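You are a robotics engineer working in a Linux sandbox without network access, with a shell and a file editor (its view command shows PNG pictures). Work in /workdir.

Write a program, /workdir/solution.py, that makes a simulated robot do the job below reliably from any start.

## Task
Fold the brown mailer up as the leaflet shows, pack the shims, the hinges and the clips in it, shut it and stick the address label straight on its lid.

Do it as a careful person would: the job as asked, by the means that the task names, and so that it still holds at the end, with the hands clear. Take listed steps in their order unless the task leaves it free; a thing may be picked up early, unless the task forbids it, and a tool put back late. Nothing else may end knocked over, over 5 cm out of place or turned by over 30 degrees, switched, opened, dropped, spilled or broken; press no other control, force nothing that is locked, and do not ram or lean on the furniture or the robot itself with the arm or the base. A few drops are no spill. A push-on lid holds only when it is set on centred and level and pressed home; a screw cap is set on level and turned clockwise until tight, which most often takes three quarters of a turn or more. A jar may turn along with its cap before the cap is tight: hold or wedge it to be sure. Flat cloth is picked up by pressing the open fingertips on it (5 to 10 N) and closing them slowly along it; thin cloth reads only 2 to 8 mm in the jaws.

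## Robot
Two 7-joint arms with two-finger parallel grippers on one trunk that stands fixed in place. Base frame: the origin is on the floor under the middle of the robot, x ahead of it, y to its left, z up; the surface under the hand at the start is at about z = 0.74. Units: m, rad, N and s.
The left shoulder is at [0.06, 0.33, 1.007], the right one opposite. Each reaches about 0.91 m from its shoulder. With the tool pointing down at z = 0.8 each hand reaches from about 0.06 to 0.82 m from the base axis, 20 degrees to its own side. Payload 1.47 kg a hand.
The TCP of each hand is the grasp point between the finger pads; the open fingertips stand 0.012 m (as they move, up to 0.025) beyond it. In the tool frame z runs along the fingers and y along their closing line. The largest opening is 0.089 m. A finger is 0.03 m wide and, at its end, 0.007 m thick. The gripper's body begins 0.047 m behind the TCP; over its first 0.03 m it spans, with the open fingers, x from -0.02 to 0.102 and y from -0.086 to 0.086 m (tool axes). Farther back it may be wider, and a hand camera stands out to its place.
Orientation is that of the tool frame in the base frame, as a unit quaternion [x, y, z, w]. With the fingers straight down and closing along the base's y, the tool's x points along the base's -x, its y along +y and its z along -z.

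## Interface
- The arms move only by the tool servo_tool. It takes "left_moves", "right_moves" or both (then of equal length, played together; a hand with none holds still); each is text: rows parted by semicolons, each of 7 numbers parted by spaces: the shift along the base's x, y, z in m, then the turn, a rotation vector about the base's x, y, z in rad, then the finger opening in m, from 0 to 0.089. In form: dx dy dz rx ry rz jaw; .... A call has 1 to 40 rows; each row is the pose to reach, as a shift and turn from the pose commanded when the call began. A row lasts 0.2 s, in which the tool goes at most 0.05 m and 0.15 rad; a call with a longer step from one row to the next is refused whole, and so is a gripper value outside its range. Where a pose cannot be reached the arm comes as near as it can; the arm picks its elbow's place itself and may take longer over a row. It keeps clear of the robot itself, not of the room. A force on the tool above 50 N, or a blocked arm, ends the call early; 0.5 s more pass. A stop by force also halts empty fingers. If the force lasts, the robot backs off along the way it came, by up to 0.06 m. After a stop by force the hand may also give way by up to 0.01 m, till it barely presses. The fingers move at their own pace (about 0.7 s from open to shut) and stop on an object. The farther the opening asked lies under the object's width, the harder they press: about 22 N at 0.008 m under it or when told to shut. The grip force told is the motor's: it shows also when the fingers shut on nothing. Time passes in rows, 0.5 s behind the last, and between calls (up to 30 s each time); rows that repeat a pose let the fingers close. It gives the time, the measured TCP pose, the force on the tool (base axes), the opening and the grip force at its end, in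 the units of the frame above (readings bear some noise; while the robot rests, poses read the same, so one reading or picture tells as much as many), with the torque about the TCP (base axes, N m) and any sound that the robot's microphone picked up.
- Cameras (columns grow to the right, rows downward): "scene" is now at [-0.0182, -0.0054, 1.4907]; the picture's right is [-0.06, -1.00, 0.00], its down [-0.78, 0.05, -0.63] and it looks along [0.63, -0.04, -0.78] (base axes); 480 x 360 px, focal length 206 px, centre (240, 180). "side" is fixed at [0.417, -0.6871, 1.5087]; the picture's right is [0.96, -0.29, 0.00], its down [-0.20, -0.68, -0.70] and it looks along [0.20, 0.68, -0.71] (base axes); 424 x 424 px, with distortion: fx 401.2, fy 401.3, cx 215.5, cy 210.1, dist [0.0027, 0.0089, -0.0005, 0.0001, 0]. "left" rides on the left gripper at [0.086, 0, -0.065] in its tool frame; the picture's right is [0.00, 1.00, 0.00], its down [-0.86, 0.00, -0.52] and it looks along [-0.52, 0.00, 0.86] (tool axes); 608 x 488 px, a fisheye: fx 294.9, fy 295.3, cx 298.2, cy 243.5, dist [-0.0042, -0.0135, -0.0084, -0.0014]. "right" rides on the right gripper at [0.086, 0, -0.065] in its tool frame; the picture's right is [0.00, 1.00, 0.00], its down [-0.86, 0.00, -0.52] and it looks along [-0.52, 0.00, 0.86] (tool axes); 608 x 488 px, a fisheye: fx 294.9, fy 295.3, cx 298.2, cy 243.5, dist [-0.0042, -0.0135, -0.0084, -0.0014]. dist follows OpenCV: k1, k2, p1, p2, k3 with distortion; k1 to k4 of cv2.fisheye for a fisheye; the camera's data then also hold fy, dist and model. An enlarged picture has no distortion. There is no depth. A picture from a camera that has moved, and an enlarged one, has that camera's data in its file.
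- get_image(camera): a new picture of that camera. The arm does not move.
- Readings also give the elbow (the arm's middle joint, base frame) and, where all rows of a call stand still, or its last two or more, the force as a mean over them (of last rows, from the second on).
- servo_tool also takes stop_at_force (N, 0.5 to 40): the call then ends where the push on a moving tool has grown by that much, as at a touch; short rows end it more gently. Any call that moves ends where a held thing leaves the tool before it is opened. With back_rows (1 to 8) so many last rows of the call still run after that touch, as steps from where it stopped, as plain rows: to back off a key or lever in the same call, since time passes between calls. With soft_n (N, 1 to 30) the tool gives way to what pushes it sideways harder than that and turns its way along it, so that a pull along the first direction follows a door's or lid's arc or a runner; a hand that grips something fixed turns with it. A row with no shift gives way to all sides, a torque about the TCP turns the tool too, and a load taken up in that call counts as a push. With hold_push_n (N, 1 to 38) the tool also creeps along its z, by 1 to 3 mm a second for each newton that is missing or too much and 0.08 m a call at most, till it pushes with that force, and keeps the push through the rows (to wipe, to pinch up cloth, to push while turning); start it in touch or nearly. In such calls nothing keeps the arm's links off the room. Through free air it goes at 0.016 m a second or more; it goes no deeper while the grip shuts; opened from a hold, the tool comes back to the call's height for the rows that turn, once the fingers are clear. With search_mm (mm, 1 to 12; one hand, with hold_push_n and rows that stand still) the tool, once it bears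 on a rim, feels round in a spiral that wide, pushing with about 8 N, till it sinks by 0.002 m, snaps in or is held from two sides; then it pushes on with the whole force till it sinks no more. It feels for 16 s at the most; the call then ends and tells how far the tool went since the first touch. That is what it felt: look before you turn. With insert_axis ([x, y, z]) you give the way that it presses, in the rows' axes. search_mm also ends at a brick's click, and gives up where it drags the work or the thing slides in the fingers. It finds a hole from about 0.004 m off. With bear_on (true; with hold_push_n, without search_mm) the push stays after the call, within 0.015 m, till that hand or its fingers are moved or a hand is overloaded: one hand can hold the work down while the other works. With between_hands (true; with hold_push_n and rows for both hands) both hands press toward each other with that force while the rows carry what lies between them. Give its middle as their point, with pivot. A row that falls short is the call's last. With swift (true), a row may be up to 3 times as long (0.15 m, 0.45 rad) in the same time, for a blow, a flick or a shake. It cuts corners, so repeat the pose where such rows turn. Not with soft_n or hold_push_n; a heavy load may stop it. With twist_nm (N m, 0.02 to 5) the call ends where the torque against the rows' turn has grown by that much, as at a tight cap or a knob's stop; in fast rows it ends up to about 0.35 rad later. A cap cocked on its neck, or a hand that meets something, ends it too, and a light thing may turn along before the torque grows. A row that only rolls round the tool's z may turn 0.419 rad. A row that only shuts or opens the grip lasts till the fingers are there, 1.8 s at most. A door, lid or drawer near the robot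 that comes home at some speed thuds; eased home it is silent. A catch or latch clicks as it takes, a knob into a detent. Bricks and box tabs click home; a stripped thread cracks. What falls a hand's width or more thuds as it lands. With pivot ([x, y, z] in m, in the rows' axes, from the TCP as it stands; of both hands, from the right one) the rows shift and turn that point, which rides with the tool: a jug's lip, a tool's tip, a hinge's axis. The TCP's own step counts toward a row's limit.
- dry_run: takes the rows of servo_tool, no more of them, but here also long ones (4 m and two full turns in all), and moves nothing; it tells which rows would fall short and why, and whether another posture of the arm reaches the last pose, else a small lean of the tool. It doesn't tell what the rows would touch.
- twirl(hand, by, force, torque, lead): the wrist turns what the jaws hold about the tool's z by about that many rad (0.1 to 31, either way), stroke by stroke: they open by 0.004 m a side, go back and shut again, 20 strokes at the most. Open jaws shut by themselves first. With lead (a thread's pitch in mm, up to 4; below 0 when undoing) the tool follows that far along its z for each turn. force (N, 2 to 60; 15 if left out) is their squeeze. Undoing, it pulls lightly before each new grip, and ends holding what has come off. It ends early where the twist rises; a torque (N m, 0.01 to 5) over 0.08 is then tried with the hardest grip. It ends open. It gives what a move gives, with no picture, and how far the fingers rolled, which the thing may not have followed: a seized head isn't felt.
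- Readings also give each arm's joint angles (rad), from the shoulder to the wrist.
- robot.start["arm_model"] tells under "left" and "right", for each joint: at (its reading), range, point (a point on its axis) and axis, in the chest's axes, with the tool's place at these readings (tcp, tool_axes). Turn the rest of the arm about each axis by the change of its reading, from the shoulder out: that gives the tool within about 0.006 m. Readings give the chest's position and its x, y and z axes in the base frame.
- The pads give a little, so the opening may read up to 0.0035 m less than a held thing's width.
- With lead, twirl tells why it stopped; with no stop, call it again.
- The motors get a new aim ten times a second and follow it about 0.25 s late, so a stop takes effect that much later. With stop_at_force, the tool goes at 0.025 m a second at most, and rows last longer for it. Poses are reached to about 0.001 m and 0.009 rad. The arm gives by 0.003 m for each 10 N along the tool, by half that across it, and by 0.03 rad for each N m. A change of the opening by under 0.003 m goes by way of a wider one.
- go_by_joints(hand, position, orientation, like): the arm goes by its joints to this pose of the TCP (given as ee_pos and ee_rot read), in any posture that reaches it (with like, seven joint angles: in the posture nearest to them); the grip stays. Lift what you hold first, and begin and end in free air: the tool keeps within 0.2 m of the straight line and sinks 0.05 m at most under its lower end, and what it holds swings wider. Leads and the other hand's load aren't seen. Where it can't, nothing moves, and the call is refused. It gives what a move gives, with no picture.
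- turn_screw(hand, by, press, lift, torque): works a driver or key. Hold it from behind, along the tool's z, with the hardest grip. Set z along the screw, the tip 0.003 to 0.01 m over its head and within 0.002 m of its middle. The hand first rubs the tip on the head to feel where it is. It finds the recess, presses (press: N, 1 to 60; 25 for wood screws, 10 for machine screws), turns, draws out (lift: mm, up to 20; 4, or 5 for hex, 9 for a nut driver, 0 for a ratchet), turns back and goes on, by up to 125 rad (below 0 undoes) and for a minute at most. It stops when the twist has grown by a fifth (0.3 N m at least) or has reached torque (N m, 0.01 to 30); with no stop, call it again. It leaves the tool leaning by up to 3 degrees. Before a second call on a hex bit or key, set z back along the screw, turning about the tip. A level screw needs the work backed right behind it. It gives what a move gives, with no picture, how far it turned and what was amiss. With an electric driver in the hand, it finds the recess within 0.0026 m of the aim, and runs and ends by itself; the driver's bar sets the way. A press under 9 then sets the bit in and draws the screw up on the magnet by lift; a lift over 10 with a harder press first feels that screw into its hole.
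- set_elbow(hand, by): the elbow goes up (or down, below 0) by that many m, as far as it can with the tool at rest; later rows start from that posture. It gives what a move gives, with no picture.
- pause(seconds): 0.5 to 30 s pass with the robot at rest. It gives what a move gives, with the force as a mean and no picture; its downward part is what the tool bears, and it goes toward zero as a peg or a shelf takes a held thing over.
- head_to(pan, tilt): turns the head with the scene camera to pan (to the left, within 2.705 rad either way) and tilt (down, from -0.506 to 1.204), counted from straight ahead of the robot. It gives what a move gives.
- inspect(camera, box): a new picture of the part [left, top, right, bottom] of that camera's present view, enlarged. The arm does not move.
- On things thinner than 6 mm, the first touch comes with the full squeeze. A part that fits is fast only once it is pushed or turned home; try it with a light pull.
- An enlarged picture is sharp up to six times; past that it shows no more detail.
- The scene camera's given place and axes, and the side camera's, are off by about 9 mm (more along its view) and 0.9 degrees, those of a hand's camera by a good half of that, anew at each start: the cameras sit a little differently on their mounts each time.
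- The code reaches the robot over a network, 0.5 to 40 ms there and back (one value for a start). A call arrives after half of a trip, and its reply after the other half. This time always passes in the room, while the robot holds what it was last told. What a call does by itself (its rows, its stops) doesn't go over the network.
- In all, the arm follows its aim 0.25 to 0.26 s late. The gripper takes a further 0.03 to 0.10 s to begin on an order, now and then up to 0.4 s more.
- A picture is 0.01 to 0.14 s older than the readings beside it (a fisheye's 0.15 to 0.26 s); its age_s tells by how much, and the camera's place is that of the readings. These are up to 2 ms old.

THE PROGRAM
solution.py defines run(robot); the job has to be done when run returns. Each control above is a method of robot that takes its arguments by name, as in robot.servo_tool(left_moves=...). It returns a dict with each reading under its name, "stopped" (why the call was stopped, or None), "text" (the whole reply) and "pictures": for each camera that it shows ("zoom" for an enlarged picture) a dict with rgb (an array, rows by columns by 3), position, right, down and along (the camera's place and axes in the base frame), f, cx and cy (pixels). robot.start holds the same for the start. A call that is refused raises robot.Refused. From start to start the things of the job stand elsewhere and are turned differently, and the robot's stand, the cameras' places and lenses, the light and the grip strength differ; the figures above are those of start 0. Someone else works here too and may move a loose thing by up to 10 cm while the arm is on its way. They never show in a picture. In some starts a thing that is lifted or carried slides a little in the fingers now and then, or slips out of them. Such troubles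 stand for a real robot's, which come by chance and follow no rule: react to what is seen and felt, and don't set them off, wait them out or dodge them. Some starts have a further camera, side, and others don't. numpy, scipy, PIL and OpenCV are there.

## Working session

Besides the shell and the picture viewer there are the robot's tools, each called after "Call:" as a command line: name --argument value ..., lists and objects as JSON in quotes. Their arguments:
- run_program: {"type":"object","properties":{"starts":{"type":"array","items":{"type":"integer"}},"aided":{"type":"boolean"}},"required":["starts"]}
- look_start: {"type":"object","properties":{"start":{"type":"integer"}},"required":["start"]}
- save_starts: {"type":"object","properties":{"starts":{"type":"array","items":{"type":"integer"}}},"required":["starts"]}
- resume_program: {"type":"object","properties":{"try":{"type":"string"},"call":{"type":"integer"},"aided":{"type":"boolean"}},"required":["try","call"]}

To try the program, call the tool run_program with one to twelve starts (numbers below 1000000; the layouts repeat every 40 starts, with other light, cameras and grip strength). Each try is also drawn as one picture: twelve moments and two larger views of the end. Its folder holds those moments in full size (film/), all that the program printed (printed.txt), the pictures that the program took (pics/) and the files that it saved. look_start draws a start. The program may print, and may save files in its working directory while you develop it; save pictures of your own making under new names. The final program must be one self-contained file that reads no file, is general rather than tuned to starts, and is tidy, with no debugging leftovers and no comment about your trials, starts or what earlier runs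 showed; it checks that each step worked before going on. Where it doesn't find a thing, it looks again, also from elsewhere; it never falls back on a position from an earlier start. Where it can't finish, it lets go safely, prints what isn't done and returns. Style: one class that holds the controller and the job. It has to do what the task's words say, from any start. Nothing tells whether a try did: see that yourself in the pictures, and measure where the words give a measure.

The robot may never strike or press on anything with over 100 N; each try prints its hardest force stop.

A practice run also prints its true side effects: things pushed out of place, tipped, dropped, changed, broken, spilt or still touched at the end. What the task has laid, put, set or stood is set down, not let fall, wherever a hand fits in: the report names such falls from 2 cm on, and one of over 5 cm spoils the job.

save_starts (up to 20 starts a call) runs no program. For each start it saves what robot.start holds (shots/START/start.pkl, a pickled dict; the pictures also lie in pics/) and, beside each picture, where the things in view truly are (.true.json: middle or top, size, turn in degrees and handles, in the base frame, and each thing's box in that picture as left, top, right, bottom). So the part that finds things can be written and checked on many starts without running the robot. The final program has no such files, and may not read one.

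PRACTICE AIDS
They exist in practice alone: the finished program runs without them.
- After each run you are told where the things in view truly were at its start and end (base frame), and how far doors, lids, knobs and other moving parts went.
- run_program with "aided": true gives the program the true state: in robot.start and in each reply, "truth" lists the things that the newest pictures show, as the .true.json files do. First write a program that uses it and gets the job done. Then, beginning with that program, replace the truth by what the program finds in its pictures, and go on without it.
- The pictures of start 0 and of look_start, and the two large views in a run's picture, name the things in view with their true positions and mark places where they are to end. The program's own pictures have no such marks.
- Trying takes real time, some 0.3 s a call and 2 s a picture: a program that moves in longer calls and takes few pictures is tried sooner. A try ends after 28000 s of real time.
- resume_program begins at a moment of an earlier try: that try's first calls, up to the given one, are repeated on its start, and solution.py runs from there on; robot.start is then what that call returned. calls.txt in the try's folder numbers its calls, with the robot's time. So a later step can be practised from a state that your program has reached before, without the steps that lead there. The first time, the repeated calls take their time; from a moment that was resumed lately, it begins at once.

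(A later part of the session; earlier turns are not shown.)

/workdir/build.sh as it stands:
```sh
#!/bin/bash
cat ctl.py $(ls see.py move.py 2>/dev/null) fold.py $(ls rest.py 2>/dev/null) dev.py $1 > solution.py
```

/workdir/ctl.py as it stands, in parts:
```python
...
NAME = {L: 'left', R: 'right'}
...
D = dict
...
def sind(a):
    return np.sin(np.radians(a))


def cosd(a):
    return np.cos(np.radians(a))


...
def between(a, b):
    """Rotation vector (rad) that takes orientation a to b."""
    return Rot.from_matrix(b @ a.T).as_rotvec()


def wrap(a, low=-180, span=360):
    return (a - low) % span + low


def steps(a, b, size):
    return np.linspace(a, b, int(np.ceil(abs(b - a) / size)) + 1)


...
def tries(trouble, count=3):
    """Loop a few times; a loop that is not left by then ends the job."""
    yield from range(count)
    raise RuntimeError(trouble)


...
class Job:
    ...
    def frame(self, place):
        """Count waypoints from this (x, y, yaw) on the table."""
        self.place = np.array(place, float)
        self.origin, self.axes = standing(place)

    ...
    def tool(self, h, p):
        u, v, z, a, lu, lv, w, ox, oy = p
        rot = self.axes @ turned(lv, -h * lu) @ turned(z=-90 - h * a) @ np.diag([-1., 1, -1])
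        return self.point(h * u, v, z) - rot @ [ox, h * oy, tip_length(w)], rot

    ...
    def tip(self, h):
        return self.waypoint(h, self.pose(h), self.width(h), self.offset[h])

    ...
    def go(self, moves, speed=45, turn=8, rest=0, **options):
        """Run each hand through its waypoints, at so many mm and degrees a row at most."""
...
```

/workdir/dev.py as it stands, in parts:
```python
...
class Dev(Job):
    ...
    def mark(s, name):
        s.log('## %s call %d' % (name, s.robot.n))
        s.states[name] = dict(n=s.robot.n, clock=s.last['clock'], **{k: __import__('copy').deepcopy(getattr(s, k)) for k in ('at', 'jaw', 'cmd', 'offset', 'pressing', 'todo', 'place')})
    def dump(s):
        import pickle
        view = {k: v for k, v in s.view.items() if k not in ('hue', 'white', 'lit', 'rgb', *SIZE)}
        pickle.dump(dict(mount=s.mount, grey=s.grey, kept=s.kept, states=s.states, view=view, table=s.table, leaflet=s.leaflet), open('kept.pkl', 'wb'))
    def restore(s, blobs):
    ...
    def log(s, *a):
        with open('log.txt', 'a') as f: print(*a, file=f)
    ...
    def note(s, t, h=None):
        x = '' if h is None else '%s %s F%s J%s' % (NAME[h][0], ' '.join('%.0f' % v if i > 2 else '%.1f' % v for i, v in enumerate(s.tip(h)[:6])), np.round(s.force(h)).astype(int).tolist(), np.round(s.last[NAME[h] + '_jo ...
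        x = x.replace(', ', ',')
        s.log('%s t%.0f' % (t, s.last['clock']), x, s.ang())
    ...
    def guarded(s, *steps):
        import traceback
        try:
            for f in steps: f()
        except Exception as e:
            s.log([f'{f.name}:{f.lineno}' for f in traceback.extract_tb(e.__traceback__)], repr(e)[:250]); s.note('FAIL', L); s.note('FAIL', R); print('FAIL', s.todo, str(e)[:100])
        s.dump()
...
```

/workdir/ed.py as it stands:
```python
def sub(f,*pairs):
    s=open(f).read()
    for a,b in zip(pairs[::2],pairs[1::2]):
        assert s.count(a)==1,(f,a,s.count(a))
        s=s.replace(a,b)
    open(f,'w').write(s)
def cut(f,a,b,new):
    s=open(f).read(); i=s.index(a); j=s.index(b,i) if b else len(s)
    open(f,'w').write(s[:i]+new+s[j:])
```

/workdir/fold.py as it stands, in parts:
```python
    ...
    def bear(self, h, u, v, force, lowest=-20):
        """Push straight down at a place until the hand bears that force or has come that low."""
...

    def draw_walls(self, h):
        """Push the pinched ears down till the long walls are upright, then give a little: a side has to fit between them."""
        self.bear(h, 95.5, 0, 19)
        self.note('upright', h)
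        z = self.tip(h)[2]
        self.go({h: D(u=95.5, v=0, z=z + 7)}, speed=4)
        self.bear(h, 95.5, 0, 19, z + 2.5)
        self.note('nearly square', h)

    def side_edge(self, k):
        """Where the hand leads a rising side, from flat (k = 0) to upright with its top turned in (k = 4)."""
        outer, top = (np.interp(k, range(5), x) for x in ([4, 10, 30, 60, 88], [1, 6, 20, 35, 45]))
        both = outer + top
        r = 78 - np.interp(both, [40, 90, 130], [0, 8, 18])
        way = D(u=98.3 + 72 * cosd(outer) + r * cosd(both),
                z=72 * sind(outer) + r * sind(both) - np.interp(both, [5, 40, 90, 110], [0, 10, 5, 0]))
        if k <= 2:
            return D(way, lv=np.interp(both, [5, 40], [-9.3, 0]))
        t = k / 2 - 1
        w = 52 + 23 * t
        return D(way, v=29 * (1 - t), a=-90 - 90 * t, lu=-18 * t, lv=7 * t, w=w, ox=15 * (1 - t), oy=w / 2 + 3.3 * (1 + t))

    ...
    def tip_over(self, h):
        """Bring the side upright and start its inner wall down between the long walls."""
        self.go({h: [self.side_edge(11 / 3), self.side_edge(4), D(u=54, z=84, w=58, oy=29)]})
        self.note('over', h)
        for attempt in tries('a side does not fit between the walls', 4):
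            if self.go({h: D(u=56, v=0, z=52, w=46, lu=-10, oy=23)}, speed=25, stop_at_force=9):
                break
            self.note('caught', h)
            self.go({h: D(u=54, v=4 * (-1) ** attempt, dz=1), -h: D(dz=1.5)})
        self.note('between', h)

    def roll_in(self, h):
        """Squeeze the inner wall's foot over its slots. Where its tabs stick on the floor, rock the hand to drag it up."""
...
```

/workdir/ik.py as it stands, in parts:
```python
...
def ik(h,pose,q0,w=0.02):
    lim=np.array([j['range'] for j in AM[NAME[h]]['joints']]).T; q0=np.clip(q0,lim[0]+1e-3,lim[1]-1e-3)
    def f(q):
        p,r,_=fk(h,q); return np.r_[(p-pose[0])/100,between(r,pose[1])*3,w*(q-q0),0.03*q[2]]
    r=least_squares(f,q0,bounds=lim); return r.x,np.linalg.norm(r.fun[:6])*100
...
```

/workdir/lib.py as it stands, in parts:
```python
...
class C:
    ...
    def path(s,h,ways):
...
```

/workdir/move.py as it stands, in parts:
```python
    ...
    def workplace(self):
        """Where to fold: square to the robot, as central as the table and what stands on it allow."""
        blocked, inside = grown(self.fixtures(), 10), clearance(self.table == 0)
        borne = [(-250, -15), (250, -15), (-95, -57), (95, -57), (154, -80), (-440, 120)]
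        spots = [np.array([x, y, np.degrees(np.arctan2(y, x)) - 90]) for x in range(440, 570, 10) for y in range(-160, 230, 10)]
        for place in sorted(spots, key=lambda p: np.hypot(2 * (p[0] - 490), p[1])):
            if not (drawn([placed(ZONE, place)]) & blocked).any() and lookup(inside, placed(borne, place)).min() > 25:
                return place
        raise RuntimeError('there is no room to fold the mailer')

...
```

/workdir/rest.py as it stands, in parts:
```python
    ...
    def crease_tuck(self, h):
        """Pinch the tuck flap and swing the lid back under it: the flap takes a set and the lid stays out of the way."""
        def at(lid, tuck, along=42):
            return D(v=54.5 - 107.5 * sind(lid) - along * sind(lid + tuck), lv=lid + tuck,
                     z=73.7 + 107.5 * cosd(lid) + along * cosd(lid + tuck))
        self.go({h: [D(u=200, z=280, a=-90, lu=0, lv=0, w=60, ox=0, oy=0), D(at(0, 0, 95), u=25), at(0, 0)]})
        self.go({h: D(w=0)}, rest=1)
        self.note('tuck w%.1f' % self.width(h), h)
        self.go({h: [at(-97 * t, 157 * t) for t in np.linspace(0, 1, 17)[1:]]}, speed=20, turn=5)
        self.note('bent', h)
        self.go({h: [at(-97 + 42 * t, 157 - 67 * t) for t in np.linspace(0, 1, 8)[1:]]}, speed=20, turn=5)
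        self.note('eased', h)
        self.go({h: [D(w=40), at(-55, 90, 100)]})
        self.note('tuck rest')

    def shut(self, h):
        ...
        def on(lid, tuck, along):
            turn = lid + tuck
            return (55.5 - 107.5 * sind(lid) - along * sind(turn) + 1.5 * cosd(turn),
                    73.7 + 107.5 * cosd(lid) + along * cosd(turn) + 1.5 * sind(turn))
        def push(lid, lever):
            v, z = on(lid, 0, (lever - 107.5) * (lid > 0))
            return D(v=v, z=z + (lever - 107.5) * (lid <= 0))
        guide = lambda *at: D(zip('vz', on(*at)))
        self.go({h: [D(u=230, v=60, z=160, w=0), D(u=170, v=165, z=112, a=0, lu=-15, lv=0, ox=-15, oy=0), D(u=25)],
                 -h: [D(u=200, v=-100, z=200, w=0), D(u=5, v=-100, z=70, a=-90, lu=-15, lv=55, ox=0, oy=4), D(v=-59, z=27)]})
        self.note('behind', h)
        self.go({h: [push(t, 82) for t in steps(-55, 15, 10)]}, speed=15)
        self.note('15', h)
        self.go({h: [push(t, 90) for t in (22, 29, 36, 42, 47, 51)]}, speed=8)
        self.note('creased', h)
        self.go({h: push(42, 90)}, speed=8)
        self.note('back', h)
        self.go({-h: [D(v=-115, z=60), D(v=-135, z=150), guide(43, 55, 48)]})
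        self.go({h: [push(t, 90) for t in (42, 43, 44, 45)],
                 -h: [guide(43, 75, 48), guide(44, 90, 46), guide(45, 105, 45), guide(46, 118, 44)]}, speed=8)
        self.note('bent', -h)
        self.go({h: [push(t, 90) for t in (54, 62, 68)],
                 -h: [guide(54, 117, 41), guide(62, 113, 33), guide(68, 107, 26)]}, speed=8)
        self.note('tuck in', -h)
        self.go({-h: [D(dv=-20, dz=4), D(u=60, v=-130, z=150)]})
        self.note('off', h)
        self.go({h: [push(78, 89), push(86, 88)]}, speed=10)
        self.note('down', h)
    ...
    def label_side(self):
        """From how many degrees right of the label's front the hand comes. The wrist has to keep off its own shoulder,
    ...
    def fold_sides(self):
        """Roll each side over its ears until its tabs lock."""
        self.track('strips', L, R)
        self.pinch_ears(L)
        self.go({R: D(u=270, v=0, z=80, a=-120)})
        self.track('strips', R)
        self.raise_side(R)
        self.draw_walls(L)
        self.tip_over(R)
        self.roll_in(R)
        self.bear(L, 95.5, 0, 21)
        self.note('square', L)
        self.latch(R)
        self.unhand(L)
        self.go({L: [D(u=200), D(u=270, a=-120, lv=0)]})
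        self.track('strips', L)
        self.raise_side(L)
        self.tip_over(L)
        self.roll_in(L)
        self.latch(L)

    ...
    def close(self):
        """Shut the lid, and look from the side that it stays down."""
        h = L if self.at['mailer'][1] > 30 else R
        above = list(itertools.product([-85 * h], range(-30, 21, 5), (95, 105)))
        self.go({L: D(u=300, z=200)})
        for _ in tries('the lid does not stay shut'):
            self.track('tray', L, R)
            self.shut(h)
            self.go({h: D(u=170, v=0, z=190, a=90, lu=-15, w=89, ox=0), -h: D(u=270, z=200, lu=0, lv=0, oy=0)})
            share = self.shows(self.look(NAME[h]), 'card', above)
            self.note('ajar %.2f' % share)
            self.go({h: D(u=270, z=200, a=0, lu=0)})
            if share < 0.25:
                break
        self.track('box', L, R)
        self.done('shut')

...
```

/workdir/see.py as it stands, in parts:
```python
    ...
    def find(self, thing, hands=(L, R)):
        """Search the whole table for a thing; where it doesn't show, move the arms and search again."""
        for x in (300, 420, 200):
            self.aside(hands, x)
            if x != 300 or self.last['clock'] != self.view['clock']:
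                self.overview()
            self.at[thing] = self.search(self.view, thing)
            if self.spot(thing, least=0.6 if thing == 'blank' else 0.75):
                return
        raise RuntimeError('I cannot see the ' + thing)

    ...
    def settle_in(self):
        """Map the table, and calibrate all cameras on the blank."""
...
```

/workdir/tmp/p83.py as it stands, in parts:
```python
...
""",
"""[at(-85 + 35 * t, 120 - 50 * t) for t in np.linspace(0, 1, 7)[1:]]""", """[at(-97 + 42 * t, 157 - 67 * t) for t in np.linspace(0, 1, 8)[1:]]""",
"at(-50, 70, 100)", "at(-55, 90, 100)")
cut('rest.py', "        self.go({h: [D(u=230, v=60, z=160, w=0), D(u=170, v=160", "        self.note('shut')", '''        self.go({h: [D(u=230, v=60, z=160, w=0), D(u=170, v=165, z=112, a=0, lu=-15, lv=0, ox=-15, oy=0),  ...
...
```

```bash
cd /workdir && for r in 083_start41 083_start44 083_start46 083_start49 082_start43 082_start41 082_start53; do echo == $r; awk '/## fold_sides/,/## raise_sidel/' runs/$r/log.txt | grep -E "^(bearing|half|upright|nearly|over|caught|between|low|square|85|walls)" | head -9 | cut -c1-200; done
```

```text
== 083_start41
bearing t336 l 94.1 0.6 17.3 -180 -0 6 F[2,-4,10] J[-0.9,0.7,-2.0] b(1,1 y0 t0) F=77 B=79
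half t354 r 104.8 9.7 128.8 -150 -12 5 F[1,1,0] J[0.2,0.6,-2.4] b(-2,1 y-1 t0) Rin=7 Rto=14 Rou=81 F=78 B=80
upright t359 l 96.3 -1.7 5.5 -180 -0 7 F[3,0,21] J[-0.9,0.7,-2.0] b(-2,-1 y-0 t0) Rin=6 Rliwi=-5 Rto=13 Rou=81 B=92
nearly square t361 l 94.1 -0.0 8.0 -180 -0 6 F[1,0,0] J[-0.9,0.7,-2.0] b(0,-0 y-0 t1) Rin=8 Rto=14 Rliwi=-5 Rou=82
over t363 r 52.1 0.8 85.4 -180 -18 7 F[2,0,1] J[-0.2,0.4,-2.6] b(0,-1 y-1 t1) Rto=57 Rin=26
between t364 r 55.4 -0.5 53.5 -180 -10 7 F[1,0,1] J[-0.4,0.4,-2.4] b(0,-1 y-1 t1) Rto=74 Rin=50
low w37.3 t365 r 63.9 0.3 10.3 -180 -5 7 F[0,-1,4] J[-0.7,0.5,-2.1] b(0,1 y-0 t1) Rin=60 Rto=97
square t370 l 95.0 0.4 6.3 -180 -0 7 F[-2,3,20] J[-0.9,0.7,-2.0] b(0,1 y-0 t0) Rin=110 Rto=70
== 083_start44
bearing t313 l 94.4 1.6 19.4 -180 0 6 F[2,-3,10] J[-0.9,0.8,-2.1] b(0,3 y-1 t0) F=78 B=77
half t335 r 104.4 9.0 127.0 -150 -12 5 F[0,0,1] J[-0.3,0.7,-2.1] b(-3,1 y-0 t0) Rin=6 Rto=17 Rou=80 F=79
upright t339 l 96.0 -1.9 6.9 -179 0 7 F[3,0,18] J[-0.9,0.7,-2.0] b(-1,1 y1 t0) Rin=6 Rto=16 F=92 Rou=81
nearly square t342 l 94.1 0.8 9.6 -179 0 6 F[0,-1,0] J[-0.9,0.7,-2.0] b(1,3 y1 t0) Rin=4 Rto=15 Rou=83
over t343 r 53.3 0.5 84.7 -180 -18 7 F[1,1,2] J[-0.5,0.5,-2.4] b(-0,2 y-0 t1) Rto=67 Rin=15
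caught t345 r 55.5 1.0 77.4 -180 -16 7 F[1,-1,5] J[-0.6,0.5,-2.3] b(-0,3 y1 t0) Rto=69 Rin=23
caught t346 r 53.4 3.7 77.6 -181 -16 7 F[2,-1,4] J[-0.6,0.5,-2.3] b(-2,5 y1 t0) Rto=69 Rin=23
caught t349 r 54.3 -2.9 77.8 -181 -15 7 F[0,0,3] J[-0.6,0.5,-2.3] b(-2,2 y-0 t1) Rto=71 Rin=22
caught t351 r 53.6 3.0 78.2 -181 -15 7 F[3,-2,5] J[-0.6,0.5,-2.3] b(-3,5 y2 t1) Rto=71 Rin=22
== 083_start46
bearing t250 l 94.1 0.2 19.2 -180 -0 6 F[2,-4,10] J[-0.9,0.7,-2.0] b(0,0 y0 t0) F=80 B=79
half t269 r 103.2 9.6 128.9 -150 -12 5 F[1,1,0] J[0.0,0.6,-2.3] b(-1,1 y-1 t0) Rin=7 Rto=18 Rou=80 F=81 B=80
upright t273 l 96.4 -2.5 8.2 -180 0 7 F[4,-4,21] J[-0.9,0.7,-2.0] b(-2,-1 y0 t0) Rin=6 Rto=17 F=92 Rou=81
nearly square t276 l 95.3 -0.7 10.9 -180 -0 6 F[0,0,0] J[-0.9,0.7,-2.0] b(-1,-0 y0 t1) Rin=5 Rto=16 Rou=82
over t278 r 54.8 -0.6 83.2 -180 -18 7 F[1,0,2] J[-0.3,0.4,-2.5] b(-1,-1 y-1 t1) Rto=65 Rin=19
caught t279 r 56.2 0.4 75.9 -181 -16 7 F[0,1,2] J[-0.4,0.4,-2.5] b(-1,-0 y-1 t0) Rto=74 Rin=21
between t281 r 54.4 0.3 52.7 -180 -10 7 F[0,-1,2] J[-0.5,0.5,-2.3] b(-1,-0 y0 t1) Rin=31
low w36.6 t283 r 63.7 -0.6 11.1 -181 -5 7 F[-1,0,1] J[-0.8,0.5,-2.1] b(0,1 y0 t0) Rin=60 Rto=98
square t287 l 94.8 0.3 9.1 -180 -0 7 F[-1,0,20] J[-0.9,0.7,-2.0] b(0,1 y0 t0) Rin=110 Rto=70
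== 083_start49
bearing t294 l 95.1 0.6 20.0 -180 -0 6 F[1,-4,13] J[-0.9,0.7,-2.0] b(-1,-0 y-1 t0) F=80 B=79
half t313 r 104.2 9.6 127.3 -150 -12 5 F[1,0,-1] J[0.0,0.6,-2.3] b(-2,1 y-1 t0) Rin=6 Rto=16 Rou=80 F=81 B=80
upright t318 l 95.8 -2.6 9.1 -180 0 7 F[3,-1,19] J[-0.9,0.7,-2.0] b(-1,-1 y0 t0) Rin=6 Rto=15 F=92 Rou=81
nearly square t320 l 95.3 0.4 12.3 -180 0 6 F[0,0,1] J[-0.9,0.7,-2.0] b(-0,1 y0 t0) Rin=5 Rto=15 Rou=82
over t322 r 53.9 0.7 84.9 -180 -18 7 F[2,0,2] J[-0.3,0.4,-2.5] b(-1,-0 y-1 t1) Rto=65 Rin=18
caught t324 r 56.2 2.4 77.4 -181 -16 7 F[1,0,4] J[-0.3,0.4,-2.5] b(-1,1 y0 t1) Rto=74 Rin=18
caught t325 r 55.0 3.5 77.5 -181 -16 7 F[1,0,2] J[-0.3,0.4,-2.5] b(-2,2 y0 t1) Rto=76 Rin=17
caught t327 r 53.5 -2.6 77.9 -180 -16 7 F[1,0,2] J[-0.3,0.4,-2.5] b(-3,-2 y-2 t1) Rto=75 Rin=17
caught t329 r 52.8 3.1 78.2 -181 -16 7 F[0,0,2] J[-0.3,0.4,-2.5] b(-4,2 y0 t1) Rto=76 Rin=16
== 082_start43
bearing t295 l 94.1 0.5 19.8 -180 0 6 F[2,-4,10] J[-0.8,0.7,-2.0] b(-1,1 y0 t0) F=81 B=79
half t313 r 103.9 8.6 129.1 -150 -12 5 F[0,-1,0] J[-0.4,0.7,-2.0] b(-1,-0 y-1 t0) Rin=6 Rto=17 Rou=80 F=82 B=80
nearly square t315 l 96.1 -0.8 11.5 -180 -0 7 F[0,3,9] J[-0.9,0.6,-2.0] b(-1,-1 y0 t0) Rin=6 Rto=16 Rou=80
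over t317 r 54.4 0.3 84.5 -180 -18 7 F[1,0,2] J[-0.7,0.6,-2.3] b(-2,-3 y0 t0) Rto=66 Rin=14
between t318 r 46.8 1.2 71.1 -180 -11 7 F[-6,-4,24] J[-0.7,0.6,-2.2] b(-2,-3 y0 t0) Rin=23 Rto=69
low w61.0 t320 r 60.3 5.3 33.7 -180 -7 8 F[8,-1,32] J[-0.9,0.6,-2.1] b(-3,-3 y0 t0) Rou=82 Rin=31 Rto=69
== 082_start41
bearing t341 l 94.2 0.0 18.0 -180 0 6 F[1,-4,11] J[-0.9,0.7,-2.0] b(1,1 y-1 t0) F=78 B=76
half t358 r 104.8 10.0 128.7 -150 -12 5 F[2,0,0] J[0.2,0.6,-2.4] b(-3,1 y-1 t0) Rin=6 Rto=17 Rou=79 F=79 RFE=88
nearly square t361 l 96.0 -2.0 9.5 -180 0 7 F[1,3,10] J[-0.9,0.7,-2.0] b(-2,0 y0 t0) Rin=6 Rto=16 Rou=80 B=85
over t362 r 51.7 0.1 84.5 -181 -18 7 F[1,1,2] J[-0.1,0.4,-2.7] b(-2,-1 y0 t0) Rto=69 Rin=12
between t363 r 55.4 0.7 52.2 -180 -10 7 F[0,0,3] J[-0.4,0.4,-2.4] b(-2,-1 y0 t0) Rto=98 Rin=25
low w38.0 t364 r 63.6 -0.7 12.1 -180 -5 7 F[-1,0,2] J[-0.7,0.5,-2.1] b(-2,-1 y0 t0) Rin=59 Rto=98
square t369 l 94.7 -1.9 6.1 -180 -0 6 F[2,-8,24] J[-0.9,0.7,-2.0] b(-1,0 y0 t0) Rin=109 Rto=71
== 082_start53
bearing t308 l 94.0 -0.4 20.5 -180 -0 6 F[0,-4,13] J[-0.9,0.7,-2.0] b(1,0 y0 t0) F=78 B=76
half t327 r 103.4 9.5 128.7 -150 -12 5 F[1,-1,0] J[0.1,0.6,-2.3] b(-2,2 y-1 t0) Rin=6 Rto=15 Rou=81 F=78
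nearly square t328 l 96.5 -1.5 12.9 -180 -0 7 F[1,4,12] J[-0.9,0.7,-2.0] b(-2,-0 y0 t0) Rin=6 Rto=14 F=86 Rou=81 B=84
over t330 r 53.3 0.1 83.3 -180 -18 7 F[0,1,2] J[-0.3,0.4,-2.5] b(-2,-1 y0 t0) Rto=70 Rin=12
between t331 r 55.5 0.8 52.4 -180 -10 7 F[-1,0,2] J[-0.4,0.4,-2.4] b(-2,-2 y0 t0) Rto=94 Rin=30
low w38.1 t332 r 63.3 -0.7 10.8 -180 -5 7 F[0,-1,1] J[-0.7,0.5,-2.1] b(-2,-2 y0 t0) Rin=65 Rto=93 F=87
square t337 l 94.8 -2.5 7.8 -180 -1 6 F[1,-7,22] J[-0.9,0.7,-2.0] b(-0,-1 y0 t1) Rin=108 Rto=72
```

```bash
cd /workdir && awk '/## stick_label/,0' runs/083_start43/log.txt | cut -c1-200 | head -24; for s in 41 46 47 57; do awk '/## stick_label/,0' runs/083_start$s/log.txt | grep -E "^(pinch|over|laid|tack|out|label)" | cut -c1-160; done; tail -12 runs/083_start75/log.txt | cut -c1-220; cat ik.py; cat tmp/w4.py
```

```text
## stick_label call 359
   see label 0.79 [493, -356, -121] err -0.9 0.8 0.0
   ! ['right hand out of reach, approached as far as the arm can: r']  ow 9 (row 9: joint 1, 6 at its end (1 is at the shoulder); short by 0.007 m and 0.07 rad)
   ! ['right hand out of reach, approached as far as the arm can: r']  ow 1 (row 1: joint 1, 6 at its end (1 is at the shoulder); short by 0.009 m and 0.105 rad)
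   ! ['right hand out of reach, approached as far as the arm can: r']  ow 1 (row 1: joint 1, 6 at its end (1 is at the shoulder); short by 0.009 m and 0.105 rad)
   ! ['right hand out of reach, approached as far as the arm can: r']  ow 1 (row 1: joint 1, 6 at its end (1 is at the shoulder); short by 0.009 m and 0.105 rad)
   ! ['right hand out of reach, approached as far as the arm can: r']  ow 1 (row 1: joint 1, 6 at its end (1 is at the shoulder); short by 0.009 m and 0.105 rad)
   ! ['right hand out of reach, approached as far as the arm can: r']  ow 1 (row 1: joint 1, 6 at its end (1 is at the shoulder); short by 0.009 m and 0.105 rad)
   ! ['right hand out of reach, approached as far as the arm can: r']  ow 1 (row 1: joint 1, 6 at its end (1 is at the shoulder); short by 0.01 m and 0.105 rad)
   ! ['right hand out of reach, approached as far as the arm can: r']  ow 1 (row 1: joint 1, 6 at its end (1 is at the shoulder); short by 0.01 m and 0.105 rad)
   ! ['right hand out of reach, approached as far as the arm can: r']  ow 1 (row 1: joint 1, 6 at its end (1 is at the shoulder); short by 0.01 m and 0.087 rad)
   ! ['right hand out of reach, approached as far as the arm can: r']  ow 1 (row 1: joint 1, 6 at its end (1 is at the shoulder); short by 0.01 m and 0.087 rad)
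   ! ['right hand out of reach, approached as far as the arm can: r']  ow 1 (row 1: joint 1, 6 at its end (1 is at the shoulder); short by 0.01 m and 0.087 rad)
   ! ['right hand out of reach, approached as far as the arm can: r']  ow 1 (row 1: joint 1, 6 at its end (1 is at the shoulder); short by 0.01 m and 0.087 rad)
   ! ['right hand out of reach, approached as far as the arm can: r']  ow 1 (row 1: joint 1, 6 at its end (1 is at the shoulder); short by 0.011 m and 0.087 rad)
   ! ['right hand out of reach, approached as far as the arm can: r']  ow 1 (row 1: joint 1, 6 at its end (1 is at the shoulder); short by 0.011 m and 0.087 rad)
   ! ['right hand out of reach, approached as far as the arm can: r']  ow 1 (row 1: joint 1, 6 at its end (1 is at the shoulder); short by 0.011 m and 0.087 rad)
   ! ['right hand out of reach, approached as far as the arm can: r']  ow 1 (row 1: joint 1, 6 at its end (1 is at the shoulder); short by 0.011 m and 0.087 rad)
   ! ['right hand out of reach, approached as far as the arm can: r']  ow 1 (row 1: joint 1, 6 at its end (1 is at the shoulder); short by 0.011 m and 0.087 rad)
   ! ['right hand out of reach, approached as far as the arm can: r']  ow 1 (row 1: joint 1, 6 at its end (1 is at the shoulder); short by 0.011 m and 0.087 rad)
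   ! ['right hand out of reach, approached as far as the arm can: r']  ow 1 (row 1: joint 1, 6 at its end (1 is at the shoulder); short by 0.011 m and 0.087 rad)
['guarded:1302', 'work:1202', 'f:1326', 'stick_label:1067', 'take_label:1051', 'go:1276', 'go:225', 'play:271'] RuntimeError('the arm does not get where it should')
FAIL t559 l 578.3 -336.2 201.3 35 -0 0 F[0,0,0] J[-0.1,1.1,0.2] b(-356,-183 y35 t0) label [0, 1, 75] y-0 t0
FAIL t559 r 54.1 -44.1 158.0 19 -61 24 F[-1,0,0] J[-1.5,-1.7,1.7] b(-356,-183 y35 t0) label [0, 1, 75] y-0 t0
pinch side 45 w1.2 t568 r 28.6 -26.8 79.9 45 -54 53 F[-3,-5,8] J[1.5,1.8,-1.2] b(-490,-7 y0 t0) label [0, 1, 80] y0 t0
over t576 r 51.0 -26.3 140.2 45 -53 53 F[0,0,0] J[2.8,0.9,-1.4] b(0,-1 y0 t0) label [26, -1, 122] y3 t27
laid t578 r 51.9 -25.2 89.0 45 -45 46 F[0,-1,1] J[2.8,0.7,-1.4] b(0,-2 y1 t0) label [25, 2, 86] y0 t5
tack t584 l 11.1 4.3 75.3 0 -25 0 F[5,-4,12] J[-0.6,0.6,0.8] b(0,-2 y1 t0) label [24, 1, 84] y1 t12
out t588 r 71.7 -47.4 97.9 45 -42 43 F[-1,0,0] J[2.7,0.6,-1.4] b(0,-2 y1 t0) label [25, 1, 74] y0 t3
label True [ 2.8 -5.8  0.3] t625  b(3,0 y1 t0) label [27, 5, 78] y1 t3
pinch side 15 w0.7 t486 r 30.3 -20.6 78.8 75 -19 73 F[-1,0,3] J[1.8,1.6,-1.0] b(-385,119 y-34 t0) label [1, 1, 79] y1 t0
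over t497 r 51.6 -19.7 140.9 75 -20 73 F[-1,0,1] J[0.6,-1.7,1.1] b(1,-2 y0 t0) label [22, 0, 127] y2 t24
laid t499 r 51.0 -22.3 87.5 75 -17 63 F[0,-1,1] J[0.7,-1.4,1.2] b(1,-2 y0 t0) label [20, -1, 85] y0 t7
tack t505 l 9.8 2.9 75.0 0 -25 0 F[3,-2,10] J[-0.7,0.6,0.9] b(1,-2 y0 t0) label [20, -1, 83] y0 t16
out t509 r 60.6 -48.5 96.4 75 -15 58 F[0,0,0] J[0.8,-1.3,1.2] b(1,-2 y0 t0) label [21, -1, 74] y0 t4
label True [-0.9 -1.2  0.7] t544  b(3,0 y0 t0) label [23, 1, 80] y1 t5
pinch side 80 w0.3 t528 r 30.2 -30.2 80.1 10 -74 13 F[1,1,5] J[-0.6,0.5,0.0] b(-357,-180 y40 t0) label [-1, 1, 79] y1 t0
over t535 r 48.2 -34.1 140.5 10 -74 13 F[0,0,0] J[-0.6,0.2,0.4] b(-0,-1 y0 t0) label [21, -3, 124] y1 t25
laid t537 r 51.6 -29.1 87.1 10 -64 11 F[-1,0,2] J[-0.6,0.1,0.4] b(-0,-1 y0 t0) label [20, 3, 84] y0 t4
tack t543 l 9.4 5.1 76.1 0 -25 0 F[1,-3,12] J[1.0,0.7,-0.2] b(-0,0 y0 t0) label [21, 4, 82] y0 t2
out t547 r 78.9 -37.4 96.5 10 -59 10 F[0,0,0] J[-0.6,0.2,0.5] b(-0,0 y0 t0) label [23, 4, 73] y0 t3
label True [16.3  2.   0. ] t582  b(1,1 y1 t0) label [24, 17, 91] y1 t18
pinch side 40 w0.4 t532 r 30.7 -25.9 80.7 50 -48 58 F[-1,-1,3] J[-0.2,0.0,-0.2] b(-404,18 y9 t0) label [-2, 0, 80] y1 t0
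over t539 r 51.8 -23.9 138.7 50 -48 58 F[0,0,0] J[0.1,-1.0,0.1] b(-1,-3 y0 t0) label [23, 0, 121] y3 t26
laid t541 r 50.6 -26.3 87.1 50 -42 49 F[0,0,2] J[0.3,-1.0,0.0] b(-0,-4 y0 t0) label [18, -1, 85] y1 t3
tack t546 l 11.8 3.4 74.9 -0 -25 -0 F[4,-5,14] J[-0.5,0.5,0.8] b(-1,-4 y1 t0) label [17, -2, 83] y2 t9
out t549 r 69.7 -47.8 96.5 50 -39 46 F[0,0,0] J[0.4,-1.0,0.0] b(-0,-4 y1 t0) label [19, -2, 74] y2 t4
label True [ 2.9 -2.   2.3] t586  b(4,-1 y1 t0) label [24, 3, 79] y2 t4
   see strips 0.83 [490, -64, -98] err 1.3 1.4 -0.3
## raise_backl call 130
   ! ['left hand out of reach, approached as far as the arm can: ro']  w 5 (row 5: the arm is stretched; short by 0.01 m and 0.035 rad)
   ! ['left hand out of reach, approached as far as the arm can: ro']  w 1 (row 1: the arm is stretched; short by 0.03 m and 0.017 rad)
   ! ['left hand out of reach, approached as far as the arm can: ro']  w 1 (row 1: the arm is stretched; short by 0.027 m and 0.017 rad)
   ! ['left hand out of reach, approached as far as the arm can: ro']  w 1 (row 1: the arm is stretched; short by 0.025 m and 0.017 rad)
   ! ['left hand out of reach, approached as far as the arm can: ro']  w 1 (row 1: the arm is stretched; short by 0.022 m and 0.017 rad)
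   ! ['left hand out of reach, approached as far as the arm can: ro']  w 1 (row 1: the arm is stretched; short by 0.021 m and 0.017 rad)
   ! ['left hand out of reach, approached as far as the arm can: ro']  w 1 (row 1: the arm is stretched; short by 0.019 m and 0.017 rad)
['guarded:1302', 'work:1197', 'f:1326', 'fold_walls:1123', 'f:1326', 'raise_back:751', 'go:1276', 'go:225', 'play:271'] RuntimeError('the arm does not get where it should')
FAIL t174 l 126.4 241.2 70.4 -91 -49 0 F[0,0,0] J[0.7,1.4,-1.7] b(2,-1 y0 t0)
FAIL t174 r 211.4 -0.4 5.8 90 -15 1 F[0,-2,27] J[0.7,0.5,1.1] b(2,-1 y0 t0)
import pickle,sys
exec(open('ctl.py').read())
ST=pickle.load(open('shots/0/start.pkl','rb')); AM=ST['arm_model']
for m in AM.values(): m['joints']=[dict(at=a,range=r,point=p,axis=x) for a,r,p,x in zip(m['at'],m['range'],m['point'],m['axis'])]
def fk(h,q):
    m=AM[NAME[h]]; Rm=np.eye(3); t=np.zeros(3); pts=[]
    for j,x in zip(m['joints'],q):
        r=Rot.from_rotvec(np.array(j['axis'])*(x-j['at'])).as_matrix(); p=1000*np.array(j['point']); pts.append(Rm@p+t+[0,0,1007])
        t=t+Rm@(p-r@p); Rm=Rm@r
    return Rm@(1000*np.array(m['tcp']))+t+[0,0,1007], Rm@np.array(m['tool_axes']).T, pts
def ik(h,pose,q0,w=0.02):
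    lim=np.array([j['range'] for j in AM[NAME[h]]['joints']]).T; q0=np.clip(q0,lim[0]+1e-3,lim[1]-1e-3)
    def f(q):
        p,r,_=fk(h,q); return np.r_[(p-pose[0])/100,between(r,pose[1])*3,w*(q-q0),0.03*q[2]]
    r=least_squares(f,q0,bounds=lim); return r.x,np.linalg.norm(r.fun[:6])*100
class Rb: start=ST
if __name__=='__main__':
    print(fk(R,ST['right_joint angles'])[:2])
    import lay; np.set_printoptions(precision=1,suppress=True,linewidth=200)
    s=Job(Rb)
    for h in NAME: print('aside',ik(h,(np.array([300,-540*h,1050]),np.diag([1.,-1,-1])),[-0.6*h,0,0,1.6,0,1.6,-0.6*h]))
    for i in (0,4,12,13,15,29,35,17,26,39,9,31,20):
        t=lay.truth(i)['address label']; pl=np.array([1000*t['centre'][0],1000*t['centre'][1],t['yaw']])
        side=min(range(0,76,15),key=lambda t:abs(np.linalg.norm(placed((32+226*sind(t),-20-226*cosd(t)),pl)-SHOULDER[R])-400))
        way=lambda u,v,z:[u,v,z,-90-side,-75*sind(side),75*cosd(side),0,0,0]
        o='%d %s side %d'%(i,pl,side)
        for like in ([0,0,0,1,0,-0.7,-1.5],[0,0,0,1,-2,1,1],[0,0,0,1,2,1,1]):
            s.frame(pl); q,e=ik(R,s.tool(R,way(32,-20,200)),like); q1,e1=ik(R,s.tool(R,way(32,-20,78)),q)
            s.frame((490,30,-86)); a=s.waypoint(R,fk(R,q1)[:2],0,(0,0)); b=np.array(way(52,-20,86)); q2=q1; em=0
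            for k in np.linspace(0,1,8): q2,e2=ik(R,s.tool(R,a+(b-a)*k),q2); em=max(em,e2)
            o+='\n     %s e%.0f -> %s e%.0f'%(q1,max(e,e1),q2,em)
        print(o)
import sys; sys.path.insert(0,'.')
exec(open('solution.py').read().split('class Counted')[0])
import pickle, lay
class Rb: start=pickle.load(open('shots/0/start.pkl','rb'))
s=Job(Rb); o=[]
for i in range(40):
    t=lay.truth(i).get('address label')
    if not t: continue
    s.at['label']=pl=np.array([1000*t['centre'][0],1000*t['centre'][1],t['yaw']]); right=pl[1]-270
    s.table=np.uint8(GRID[...,1]>right); s.at['mailer']=np.array([490,max(0,pl[1]+400)-50*(pl[1]<-600),-90])
    side=s.label_side(); w=np.array([32+265*sind(side),-25-265*cosd(side)]); a,b=placed(w,pl),placed(w+(20,0),s.at['mailer'])
    o.append('%d:%d r%d/%d m%d'%(i,side,np.linalg.norm(a-SHOULDER[R]),np.linalg.norm(b-SHOULDER[R]),a[1]-right))
print(' | '.join(o))
```

```bash
cd /workdir && cat > tmp/p84.py <<'EOF'
import sys; sys.path.insert(0,'.')
from ed import *
sub('rest.py', "at(-97 * t, 157 * t) for t in np.linspace(0, 1, 17)[1:]", "at(-85 * t, 120 * t) for t in np.linspace(0, 1, 14)[1:]",
    "at(-97 + 42 * t, 157 - 67 * t) for t in np.linspace(0, 1, 8)[1:]", "at(-85 + 35 * t, 120 - 50 * t) for t in np.linspace(0, 1, 7)[1:]",
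    "at(-55, 90, 100)", "at(-50, 70, 100)",
    "D(u=170, v=165, z=112, a=0", "D(u=170, v=162, z=118, a=0",
    "steps(-55, 15, 10)", "steps(-48, 15, 10)",
    "guide(43, 55, 48)]})", "guide(43, 42, 48)]})",
    "{h: [push(t, 90) for t in (42, 43, 44, 45)],\n                 -h: [guide(43, 75, 48),", "{h: [push(t, 90) for t in (42, 42, 43, 44, 45)],\n                 -h: [guide(43, 58, 48), guide(43, 75, 48),",
    "if share < 0.25:", "if share < 0.05:",
    """        self.draw_walls(L)
        self.tip_over(R)
        self.roll_in(R)
""", """        z = self.tip(L)[2]
        self.bear(L, 95.5, 0, 22, z - 5.5)
        self.note('nearly square', L)
        self.tip_over(R)
        self.bear(L, 95.5, 0, 22, z - 8)
        self.note('drawn', L)
        self.roll_in(R)
""")
cut('fold.py', "    def draw_walls", "    def side_edge", "")
sub('fold.py', "{h: D(u=54, v=4 * (-1) ** attempt, dz=1), -h: D(dz=1.5)}", "{h: D(u=54, v=3, dz=2), -h: D(dv=-1.5)}", "for attempt in tries('a side does not fit", "for _ in tries('a side does not fit")
sub('see.py', "least=0.6 if thing == 'blank'", "least=0.4 if thing == 'blank'")
sub('dev.py', "table=s.table, leaflet=s.leaflet", "table=getattr(s, 'table', 0), leaflet=getattr(s, 'leaflet', 0)")
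EOF
cat ed.py; python3 tmp/p84.py; git -C . log 2>/dev/null | head -3; grep -n "def shut" -A32 rest.py | sed -n 9,26p; cat tmp/p83.py | cut -c1-260 | sed -n 1,40p; ls data | wc -l; ls tmp/*.py | tr '\n' ' '
```

```text
def sub(f,*pairs):
    s=open(f).read()
    for a,b in zip(pairs[::2],pairs[1::2]):
        assert s.count(a)==1,(f,a,s.count(a))
        s=s.replace(a,b)
    open(f,'w').write(s)
def cut(f,a,b,new):
    s=open(f).read(); i=s.index(a); j=s.index(b,i) if b else len(s)
    open(f,'w').write(s[:i]+new+s[j:])
46-            return D(v=v, z=z + (lever - 107.5) * (lid <= 0))
47-        guide = lambda *at: D(zip('vz', on(*at)))
48-        self.go({h: [D(u=230, v=60, z=160, w=0), D(u=170, v=162, z=118, a=0, lu=-15, lv=0, ox=-15, oy=0), D(u=25)],
49-                 -h: [D(u=200, v=-100, z=200, w=0), D(u=5, v=-100, z=70, a=-90, lu=-15, lv=55, ox=0, oy=4), D(v=-59, z=27)]})
50-        self.note('behind', h)
51-        self.go({h: [push(t, 82) for t in steps(-48, 15, 10)]}, speed=15)
52-        self.note('15', h)
53-        self.go({h: [push(t, 90) for t in (22, 29, 36, 42, 47, 51)]}, speed=8)
54-        self.note('creased', h)
55-        self.go({h: push(42, 90)}, speed=8)
56-        self.note('back', h)
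57-        self.go({-h: [D(v=-115, z=60), D(v=-135, z=150), guide(43, 42, 48)]})
58-        self.go({h: [push(t, 90) for t in (42, 42, 43, 44, 45)],
59-                 -h: [guide(43, 58, 48), guide(43, 75, 48), guide(44, 90, 46), guide(45, 105, 45), guide(46, 118, 44)]}, speed=8)
60-        self.note('bent', -h)
61-        self.go({h: [push(t, 90) for t in (54, 62, 68)],
62-                 -h: [guide(54, 117, 41), guide(62, 113, 33), guide(68, 107, 26)]}, speed=8)
63-        self.note('tuck in', -h)
import sys; sys.path.insert(0, '/workdir')
from ed import *
# tuck crease
sub('rest.py', "def at(lid, tuck, along=34):", "def at(lid, tuck, along=42):",
"""        self.go({h: [at(-85 * t, 120 * t) for t in np.linspace(0, 1, 13)[1:]]}, speed=20, turn=5)
""", """        self.go({h: [at(-97 * t, 157 * t) for t in np.linspace(0, 1, 17)[1:]]}, speed=20, turn=5)
""",
"""[at(-85 + 35 * t, 120 - 50 * t) for t in np.linspace(0, 1, 7)[1:]]""", """[at(-97 + 42 * t, 157 - 67 * t) for t in np.linspace(0, 1, 8)[1:]]""",
"at(-50, 70, 100)", "at(-55, 90, 100)")
cut('rest.py', "        self.go({h: [D(u=230, v=60, z=160, w=0), D(u=170, v=160", "        self.note('shut')", '''        self.go({h: [D(u=230, v=60, z=160, w=0), D(u=170, v=165, z=112, a=0, lu=-15, lv=0, ox=-15, oy=0), D(u=25)],
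                 -h: [D(u=200, v=-100, z=200, w=0), D(u=5, v=-100, z=70, a=-90, lu=-15, lv=55, ox=0, oy=4), D(v=-59, z=27)]})
        self.note('behind', h)
        self.go({h: [push(t, 82) for t in steps(-55, 15, 10)]}, speed=15)
        self.note('15', h)
        self.go({h: [push(t, 90) for t in (22, 29, 36, 42, 47, 51)]}, speed=8)
        self.note('creased', h)
        self.go({h: push(42, 90)}, speed=8)
        self.note('back', h)
        self.go({-h: [D(v=-115, z=60), D(v=-135, z=150), guide(43, 55, 48)]})
        self.go({h: [push(t, 90) for t in (42, 43, 44, 45)],
                 -h: [guide(43, 75, 48), guide(44, 90, 46), guide(45, 105, 45), guide(46, 118, 44)]}, speed=8)
        self.note('bent', -h)
        self.go({h: [push(t, 90) for t in (54, 62, 68)],
                 -h: [guide(54, 117, 41), guide(62, 113, 33), guide(68, 107, 26)]}, speed=8)
        self.note('tuck in', -h)
        self.go({-h: [D(dv=-20, dz=4), D(u=60, v=-130, z=150)]})
        self.note('off', h)
        self.go({h: [push(78, 89), push(86, 88)]}, speed=10)
        self.note('down', h)
        self.go({h: push(96, 88)}, speed=3)
        self.note('pressed', h)
        self.go({h: [push(86, 88), D(z=190)]}, speed=20)
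''')
cut('rest.py', "    def label_side(self):", "    def take_label(self):", '''    def label_side(self):
        """From how many degrees right of the label's front the hand comes. The wrist has to keep off its own shoulder,
        and off the table's right end, where a wall may stand."""
        right = self.table.any(0).argmax() * CELL + GRID[0, 0, 1]
        def cost(side):
            wrist = np.array([32 + 265 * sind(side), -25 - 265 * cosd(side)])
            taking, laying = placed(wrist, self.at['label']), placed(wrist + (20, 0), self.at['mailer'])
7
tmp/c1.py tmp/c2.py tmp/c3.py tmp/c5.py tmp/col.py tmp/ctl79.py tmp/ed80.py tmp/ed81.py tmp/fold79.py tmp/fold_drag.py tmp/g.py tmp/k1.py tmp/k2.py tmp/p82.py tmp/p83.py tmp/p84.py tmp/rest79.py tmp/see79.py tmp/t1.py tmp/t2.py tmp/t3.py tmp/t4.py tmp/t5.py tmp/w1.py tmp/w2.py tmp/w3.py tmp/w4.py 
```

```bash
cd /workdir && cat > tmp/p85.py <<'EOF'
import sys; sys.path.insert(0,'.')
from ed import *
sub('rest.py', "D(v=-135, z=150), guide(43, 42", "D(v=-135, z=160), guide(43, 42")
sub('move.py', "np.degrees(np.arctan2(y, x)) - 90]) for x in", "np.degrees(np.arctan2(max(y, 0), x)) - 90]) for x in")
EOF
python3 tmp/p85.py; cat lay.py; ls data shots | head -60 | tr '\n' ' '; cat tmp/w3.py | head -30; grep -h "see strips" -m1 runs/08[23]*/log.txt | cut -c1-60
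```

```text
import json,glob,numpy as np,cv2
half=[(0,-127.3),(94.5,-127.3),(121,-124),(145,-110),(145,-58),(170,-56),(248,-49),(248,49),(170,56),(145,58),(145,110),(121,124),(95,127),(128,151),(149.5,176),(149.5,206.5),(87.5,228.5),(82.5,280),(62,300.8),(0,300.8)]
OUT=np.array(half+[(-u,v) for u,v in half[::-1]])
def truth(i):
    T={}
    for f in glob.glob(f'shots/{i}/pics/*.true.json'):
        for t in json.load(open(f))['things']: T[t['name']]=t
    return T
def place(P,c,y):
    y=np.radians(y); return np.array(c[:2])+P@np.array([[np.cos(y),np.sin(y)],[-np.sin(y),np.cos(y)]])/1000
def box(a,b): return np.array([(-a,-b),(a,-b),(a,b),(-a,b)])/2
if __name__=='__main__':
    ims=[]
    for i in range(40):
        T=truth(i); im=np.full((165,250,3),255,np.uint8)
        px=lambda Q: np.int32(np.stack([125-Q[:,1]*190,165-(Q[:,0]-0.15)*190],1))
        for x in (0.3,0.5,0.7,0.9): cv2.polylines(im,[px(np.array([(x,-1),(x,1)]))],0,(225,225,225))
        cv2.line(im,(125,0),(125,165),(225,225,225))
        m=T['brown mailer']; cv2.fillPoly(im,[px(place(OUT,m['centre'],m['yaw']))],(90,150,200))
        for n,s,col in (('shims',(110,54),(0,160,0)),('hinges',(100,50),(0,0,220)),('clips',(95,52),(220,60,0)),('address label',(90,70),(0,0,0))):
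            if n in T: cv2.fillPoly(im,[px(place(box(*s),T[n]['centre'],T[n]['yaw']))],col)
        if 'address label' in T: cv2.polylines(im,[px(place(box(120,118)+[0,48],T['address label']['centre'],T['address label']['yaw']))],1,(0,0,0))
        cv2.putText(im,str(i),(3,15),0,0.5,(0,0,0)); cv2.rectangle(im,(0,0),(249,164),(0,0,0)); ims.append(im)
    cv2.imwrite('tmp/m.png',np.vstack([np.hstack(ims[k:k+5]) for k in range(0,40,5)]))
data: 12.pkl 16.pkl 24.pkl 29.pkl 35.pkl 37.pkl 9.pkl  shots: 0 1 10 11 12 13 14 15 16 17 18 19 2 20 21 22 23 24 25 26 27 28 29 3 30 31 32 33 34 35 36 37 38 39 4 5 6 7 8 9 import json, glob, numpy as np, cv2
ims=[]
for n,right in ((57,-.6),(53,-.8),(47,-.648)):
    f=sorted(glob.glob('runs/082_start%d/pics/*_scene.png'%n))[-1]; p=json.load(open(f[:-3]+'json')); print(f,list(p))
    im=cv2.imread(f); im=np.uint8(np.clip(im*1.8,0,255)); im=cv2.resize(im,None,fx=3,fy=3,interpolation=cv2.INTER_CUBIC)
    A=np.array([p['right'],p['down'],p['along']])
    def px(x,y,z):
        q=A@(np.array([x,y,z])-p['position']); return (int(3*(p['f']*q[0]/q[2]+p['cx'])),int(3*(p['f']*q[1]/q[2]+p['cy'])))
    for d in (0,0.1,0.2):
        for x in np.arange(0,1.2,0.1): cv2.circle(im,px(x,right-d,0),2,(0,255,255),-1)
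    ims.append(im[480:960,820:1300])
cv2.imwrite('tmp/w.png',np.hstack(ims))
   see strips 0.83 [486, -6, -90] err 0.3 0.5 0.1
   see strips 0.83 [491, 0, -90] err 1.0 0.6 0.4
   see strips 0.82 [502, 40, -84] err 0.2 1.1 -0.2
   see strips 0.84 [512, -1, -89] err 0.3 1.2 -0.2
   see strips 0.84 [491, -7, -89] err 0.4 0.5 0.2
   see strips 0.81 [495, 28, -85] err -0.6 0.7 -0.5
   see strips 0.80 [487, -1, -90] err -0.5 0.9 0.0
   see strips 0.83 [510, 90, -80] err 1.8 -0.2 0.2
   see strips 0.82 [501, 17, -88] err 1.3 0.4 0.2
   see strips 0.81 [493, -6, -91] err -0.3 0.9 -0.0
   see strips 0.83 [500, 38, -84] err 0.3 1.5 -0.5
   see strips 0.83 [508, 0, -89] err -0.4 0.4 -0.0
   see strips 0.80 [491, -1, -90] err 0.4 2.0 0.1
   see strips 0.82 [487, 27, -85] err -0.5 0.4 -0.1
   see strips 0.82 [490, 5, -90] err 0.7 0.4 0.1
   see strips 0.83 [492, 5, -89] err 0.8 0.9 -0.3
   see strips 0.83 [513, 85, -80] err 1.6 -0.6 0.3
   see strips 0.83 [490, -64, -98] err 1.3 1.4 -0.3
```

```bash
cd /workdir && cat > e6.py <<'EOF'


def run(robot):
    s = Dev(robot); s.only = 1
    def dry(h, poses):
        p0, r0 = s.cmd[h]
        text = '; '.join(' '.join('%.5f' % x for x in [*(p - p0) / 1000, *between(r0, rot), 0.03]) for p, rot in poses)
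        return s.robot.dry_run(**{NAME[h] + '_moves': text})
    def f():
        s.settle_in(); s.find('label'); s.mark('seen'); s.at['mailer'] = s.workplace()
        s.log('workplace', s.at['mailer'].round(), 'label', s.at['label'].round(), 'side', s.label_side())
        s.frame((*s.at['label'][:2], wrap(s.at['label'][2], -180, 180)))
        s.go({R: [D(u=0, v=0, z=170, a=0, lu=0, lv=0, w=89, ox=0, oy=0), D(z=130)]})
        s.log(s.last['right_joint angles'])
        for side in range(0, 91, 10):
            def grip(back, z, lean=75, shift=0):
                return [32 + shift + (back - 2) * sind(side), -20 - 12 * sind(side) ** 2 - back * cosd(side), z, 90 - side, -lean * sind(side), lean * cosd(side), 0, 0, 0]
            s.frame(s.at['label']); P = [s.tool(R, g) for g in (grip(45, 150), grip(45, 90), grip(0, 77), grip(0, 140))]
            s.frame(s.at['mailer']); P += [s.tool(R, g) for g in (grip(0, 140, 75, 20), grip(0, 87, 65, 20), grip(35, 130, 45, 20), [52, -20, 190, 90 - side, 0, 0, 0, 0, 0])]
            r = dry(R, P); s.log(side, {k: v for k, v in r.items() if k != 'truth'} if side == 0 else r['text'][:300])
    s.guarded(f)
EOF
./build.sh e6.py; python3 -c "
import ik
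for j in ik.AM['right']['joints']: print(j['range'])"
```

```text
[-3.05433, 3.05433]
[-2.02458, 2.05949]
[-3.05433, 3.05433]
[-0.05236, 3.15905]
[-3.05433, 3.05433]
[-1.65806, 3.10669]
[-3.05433, 3.05433]
```

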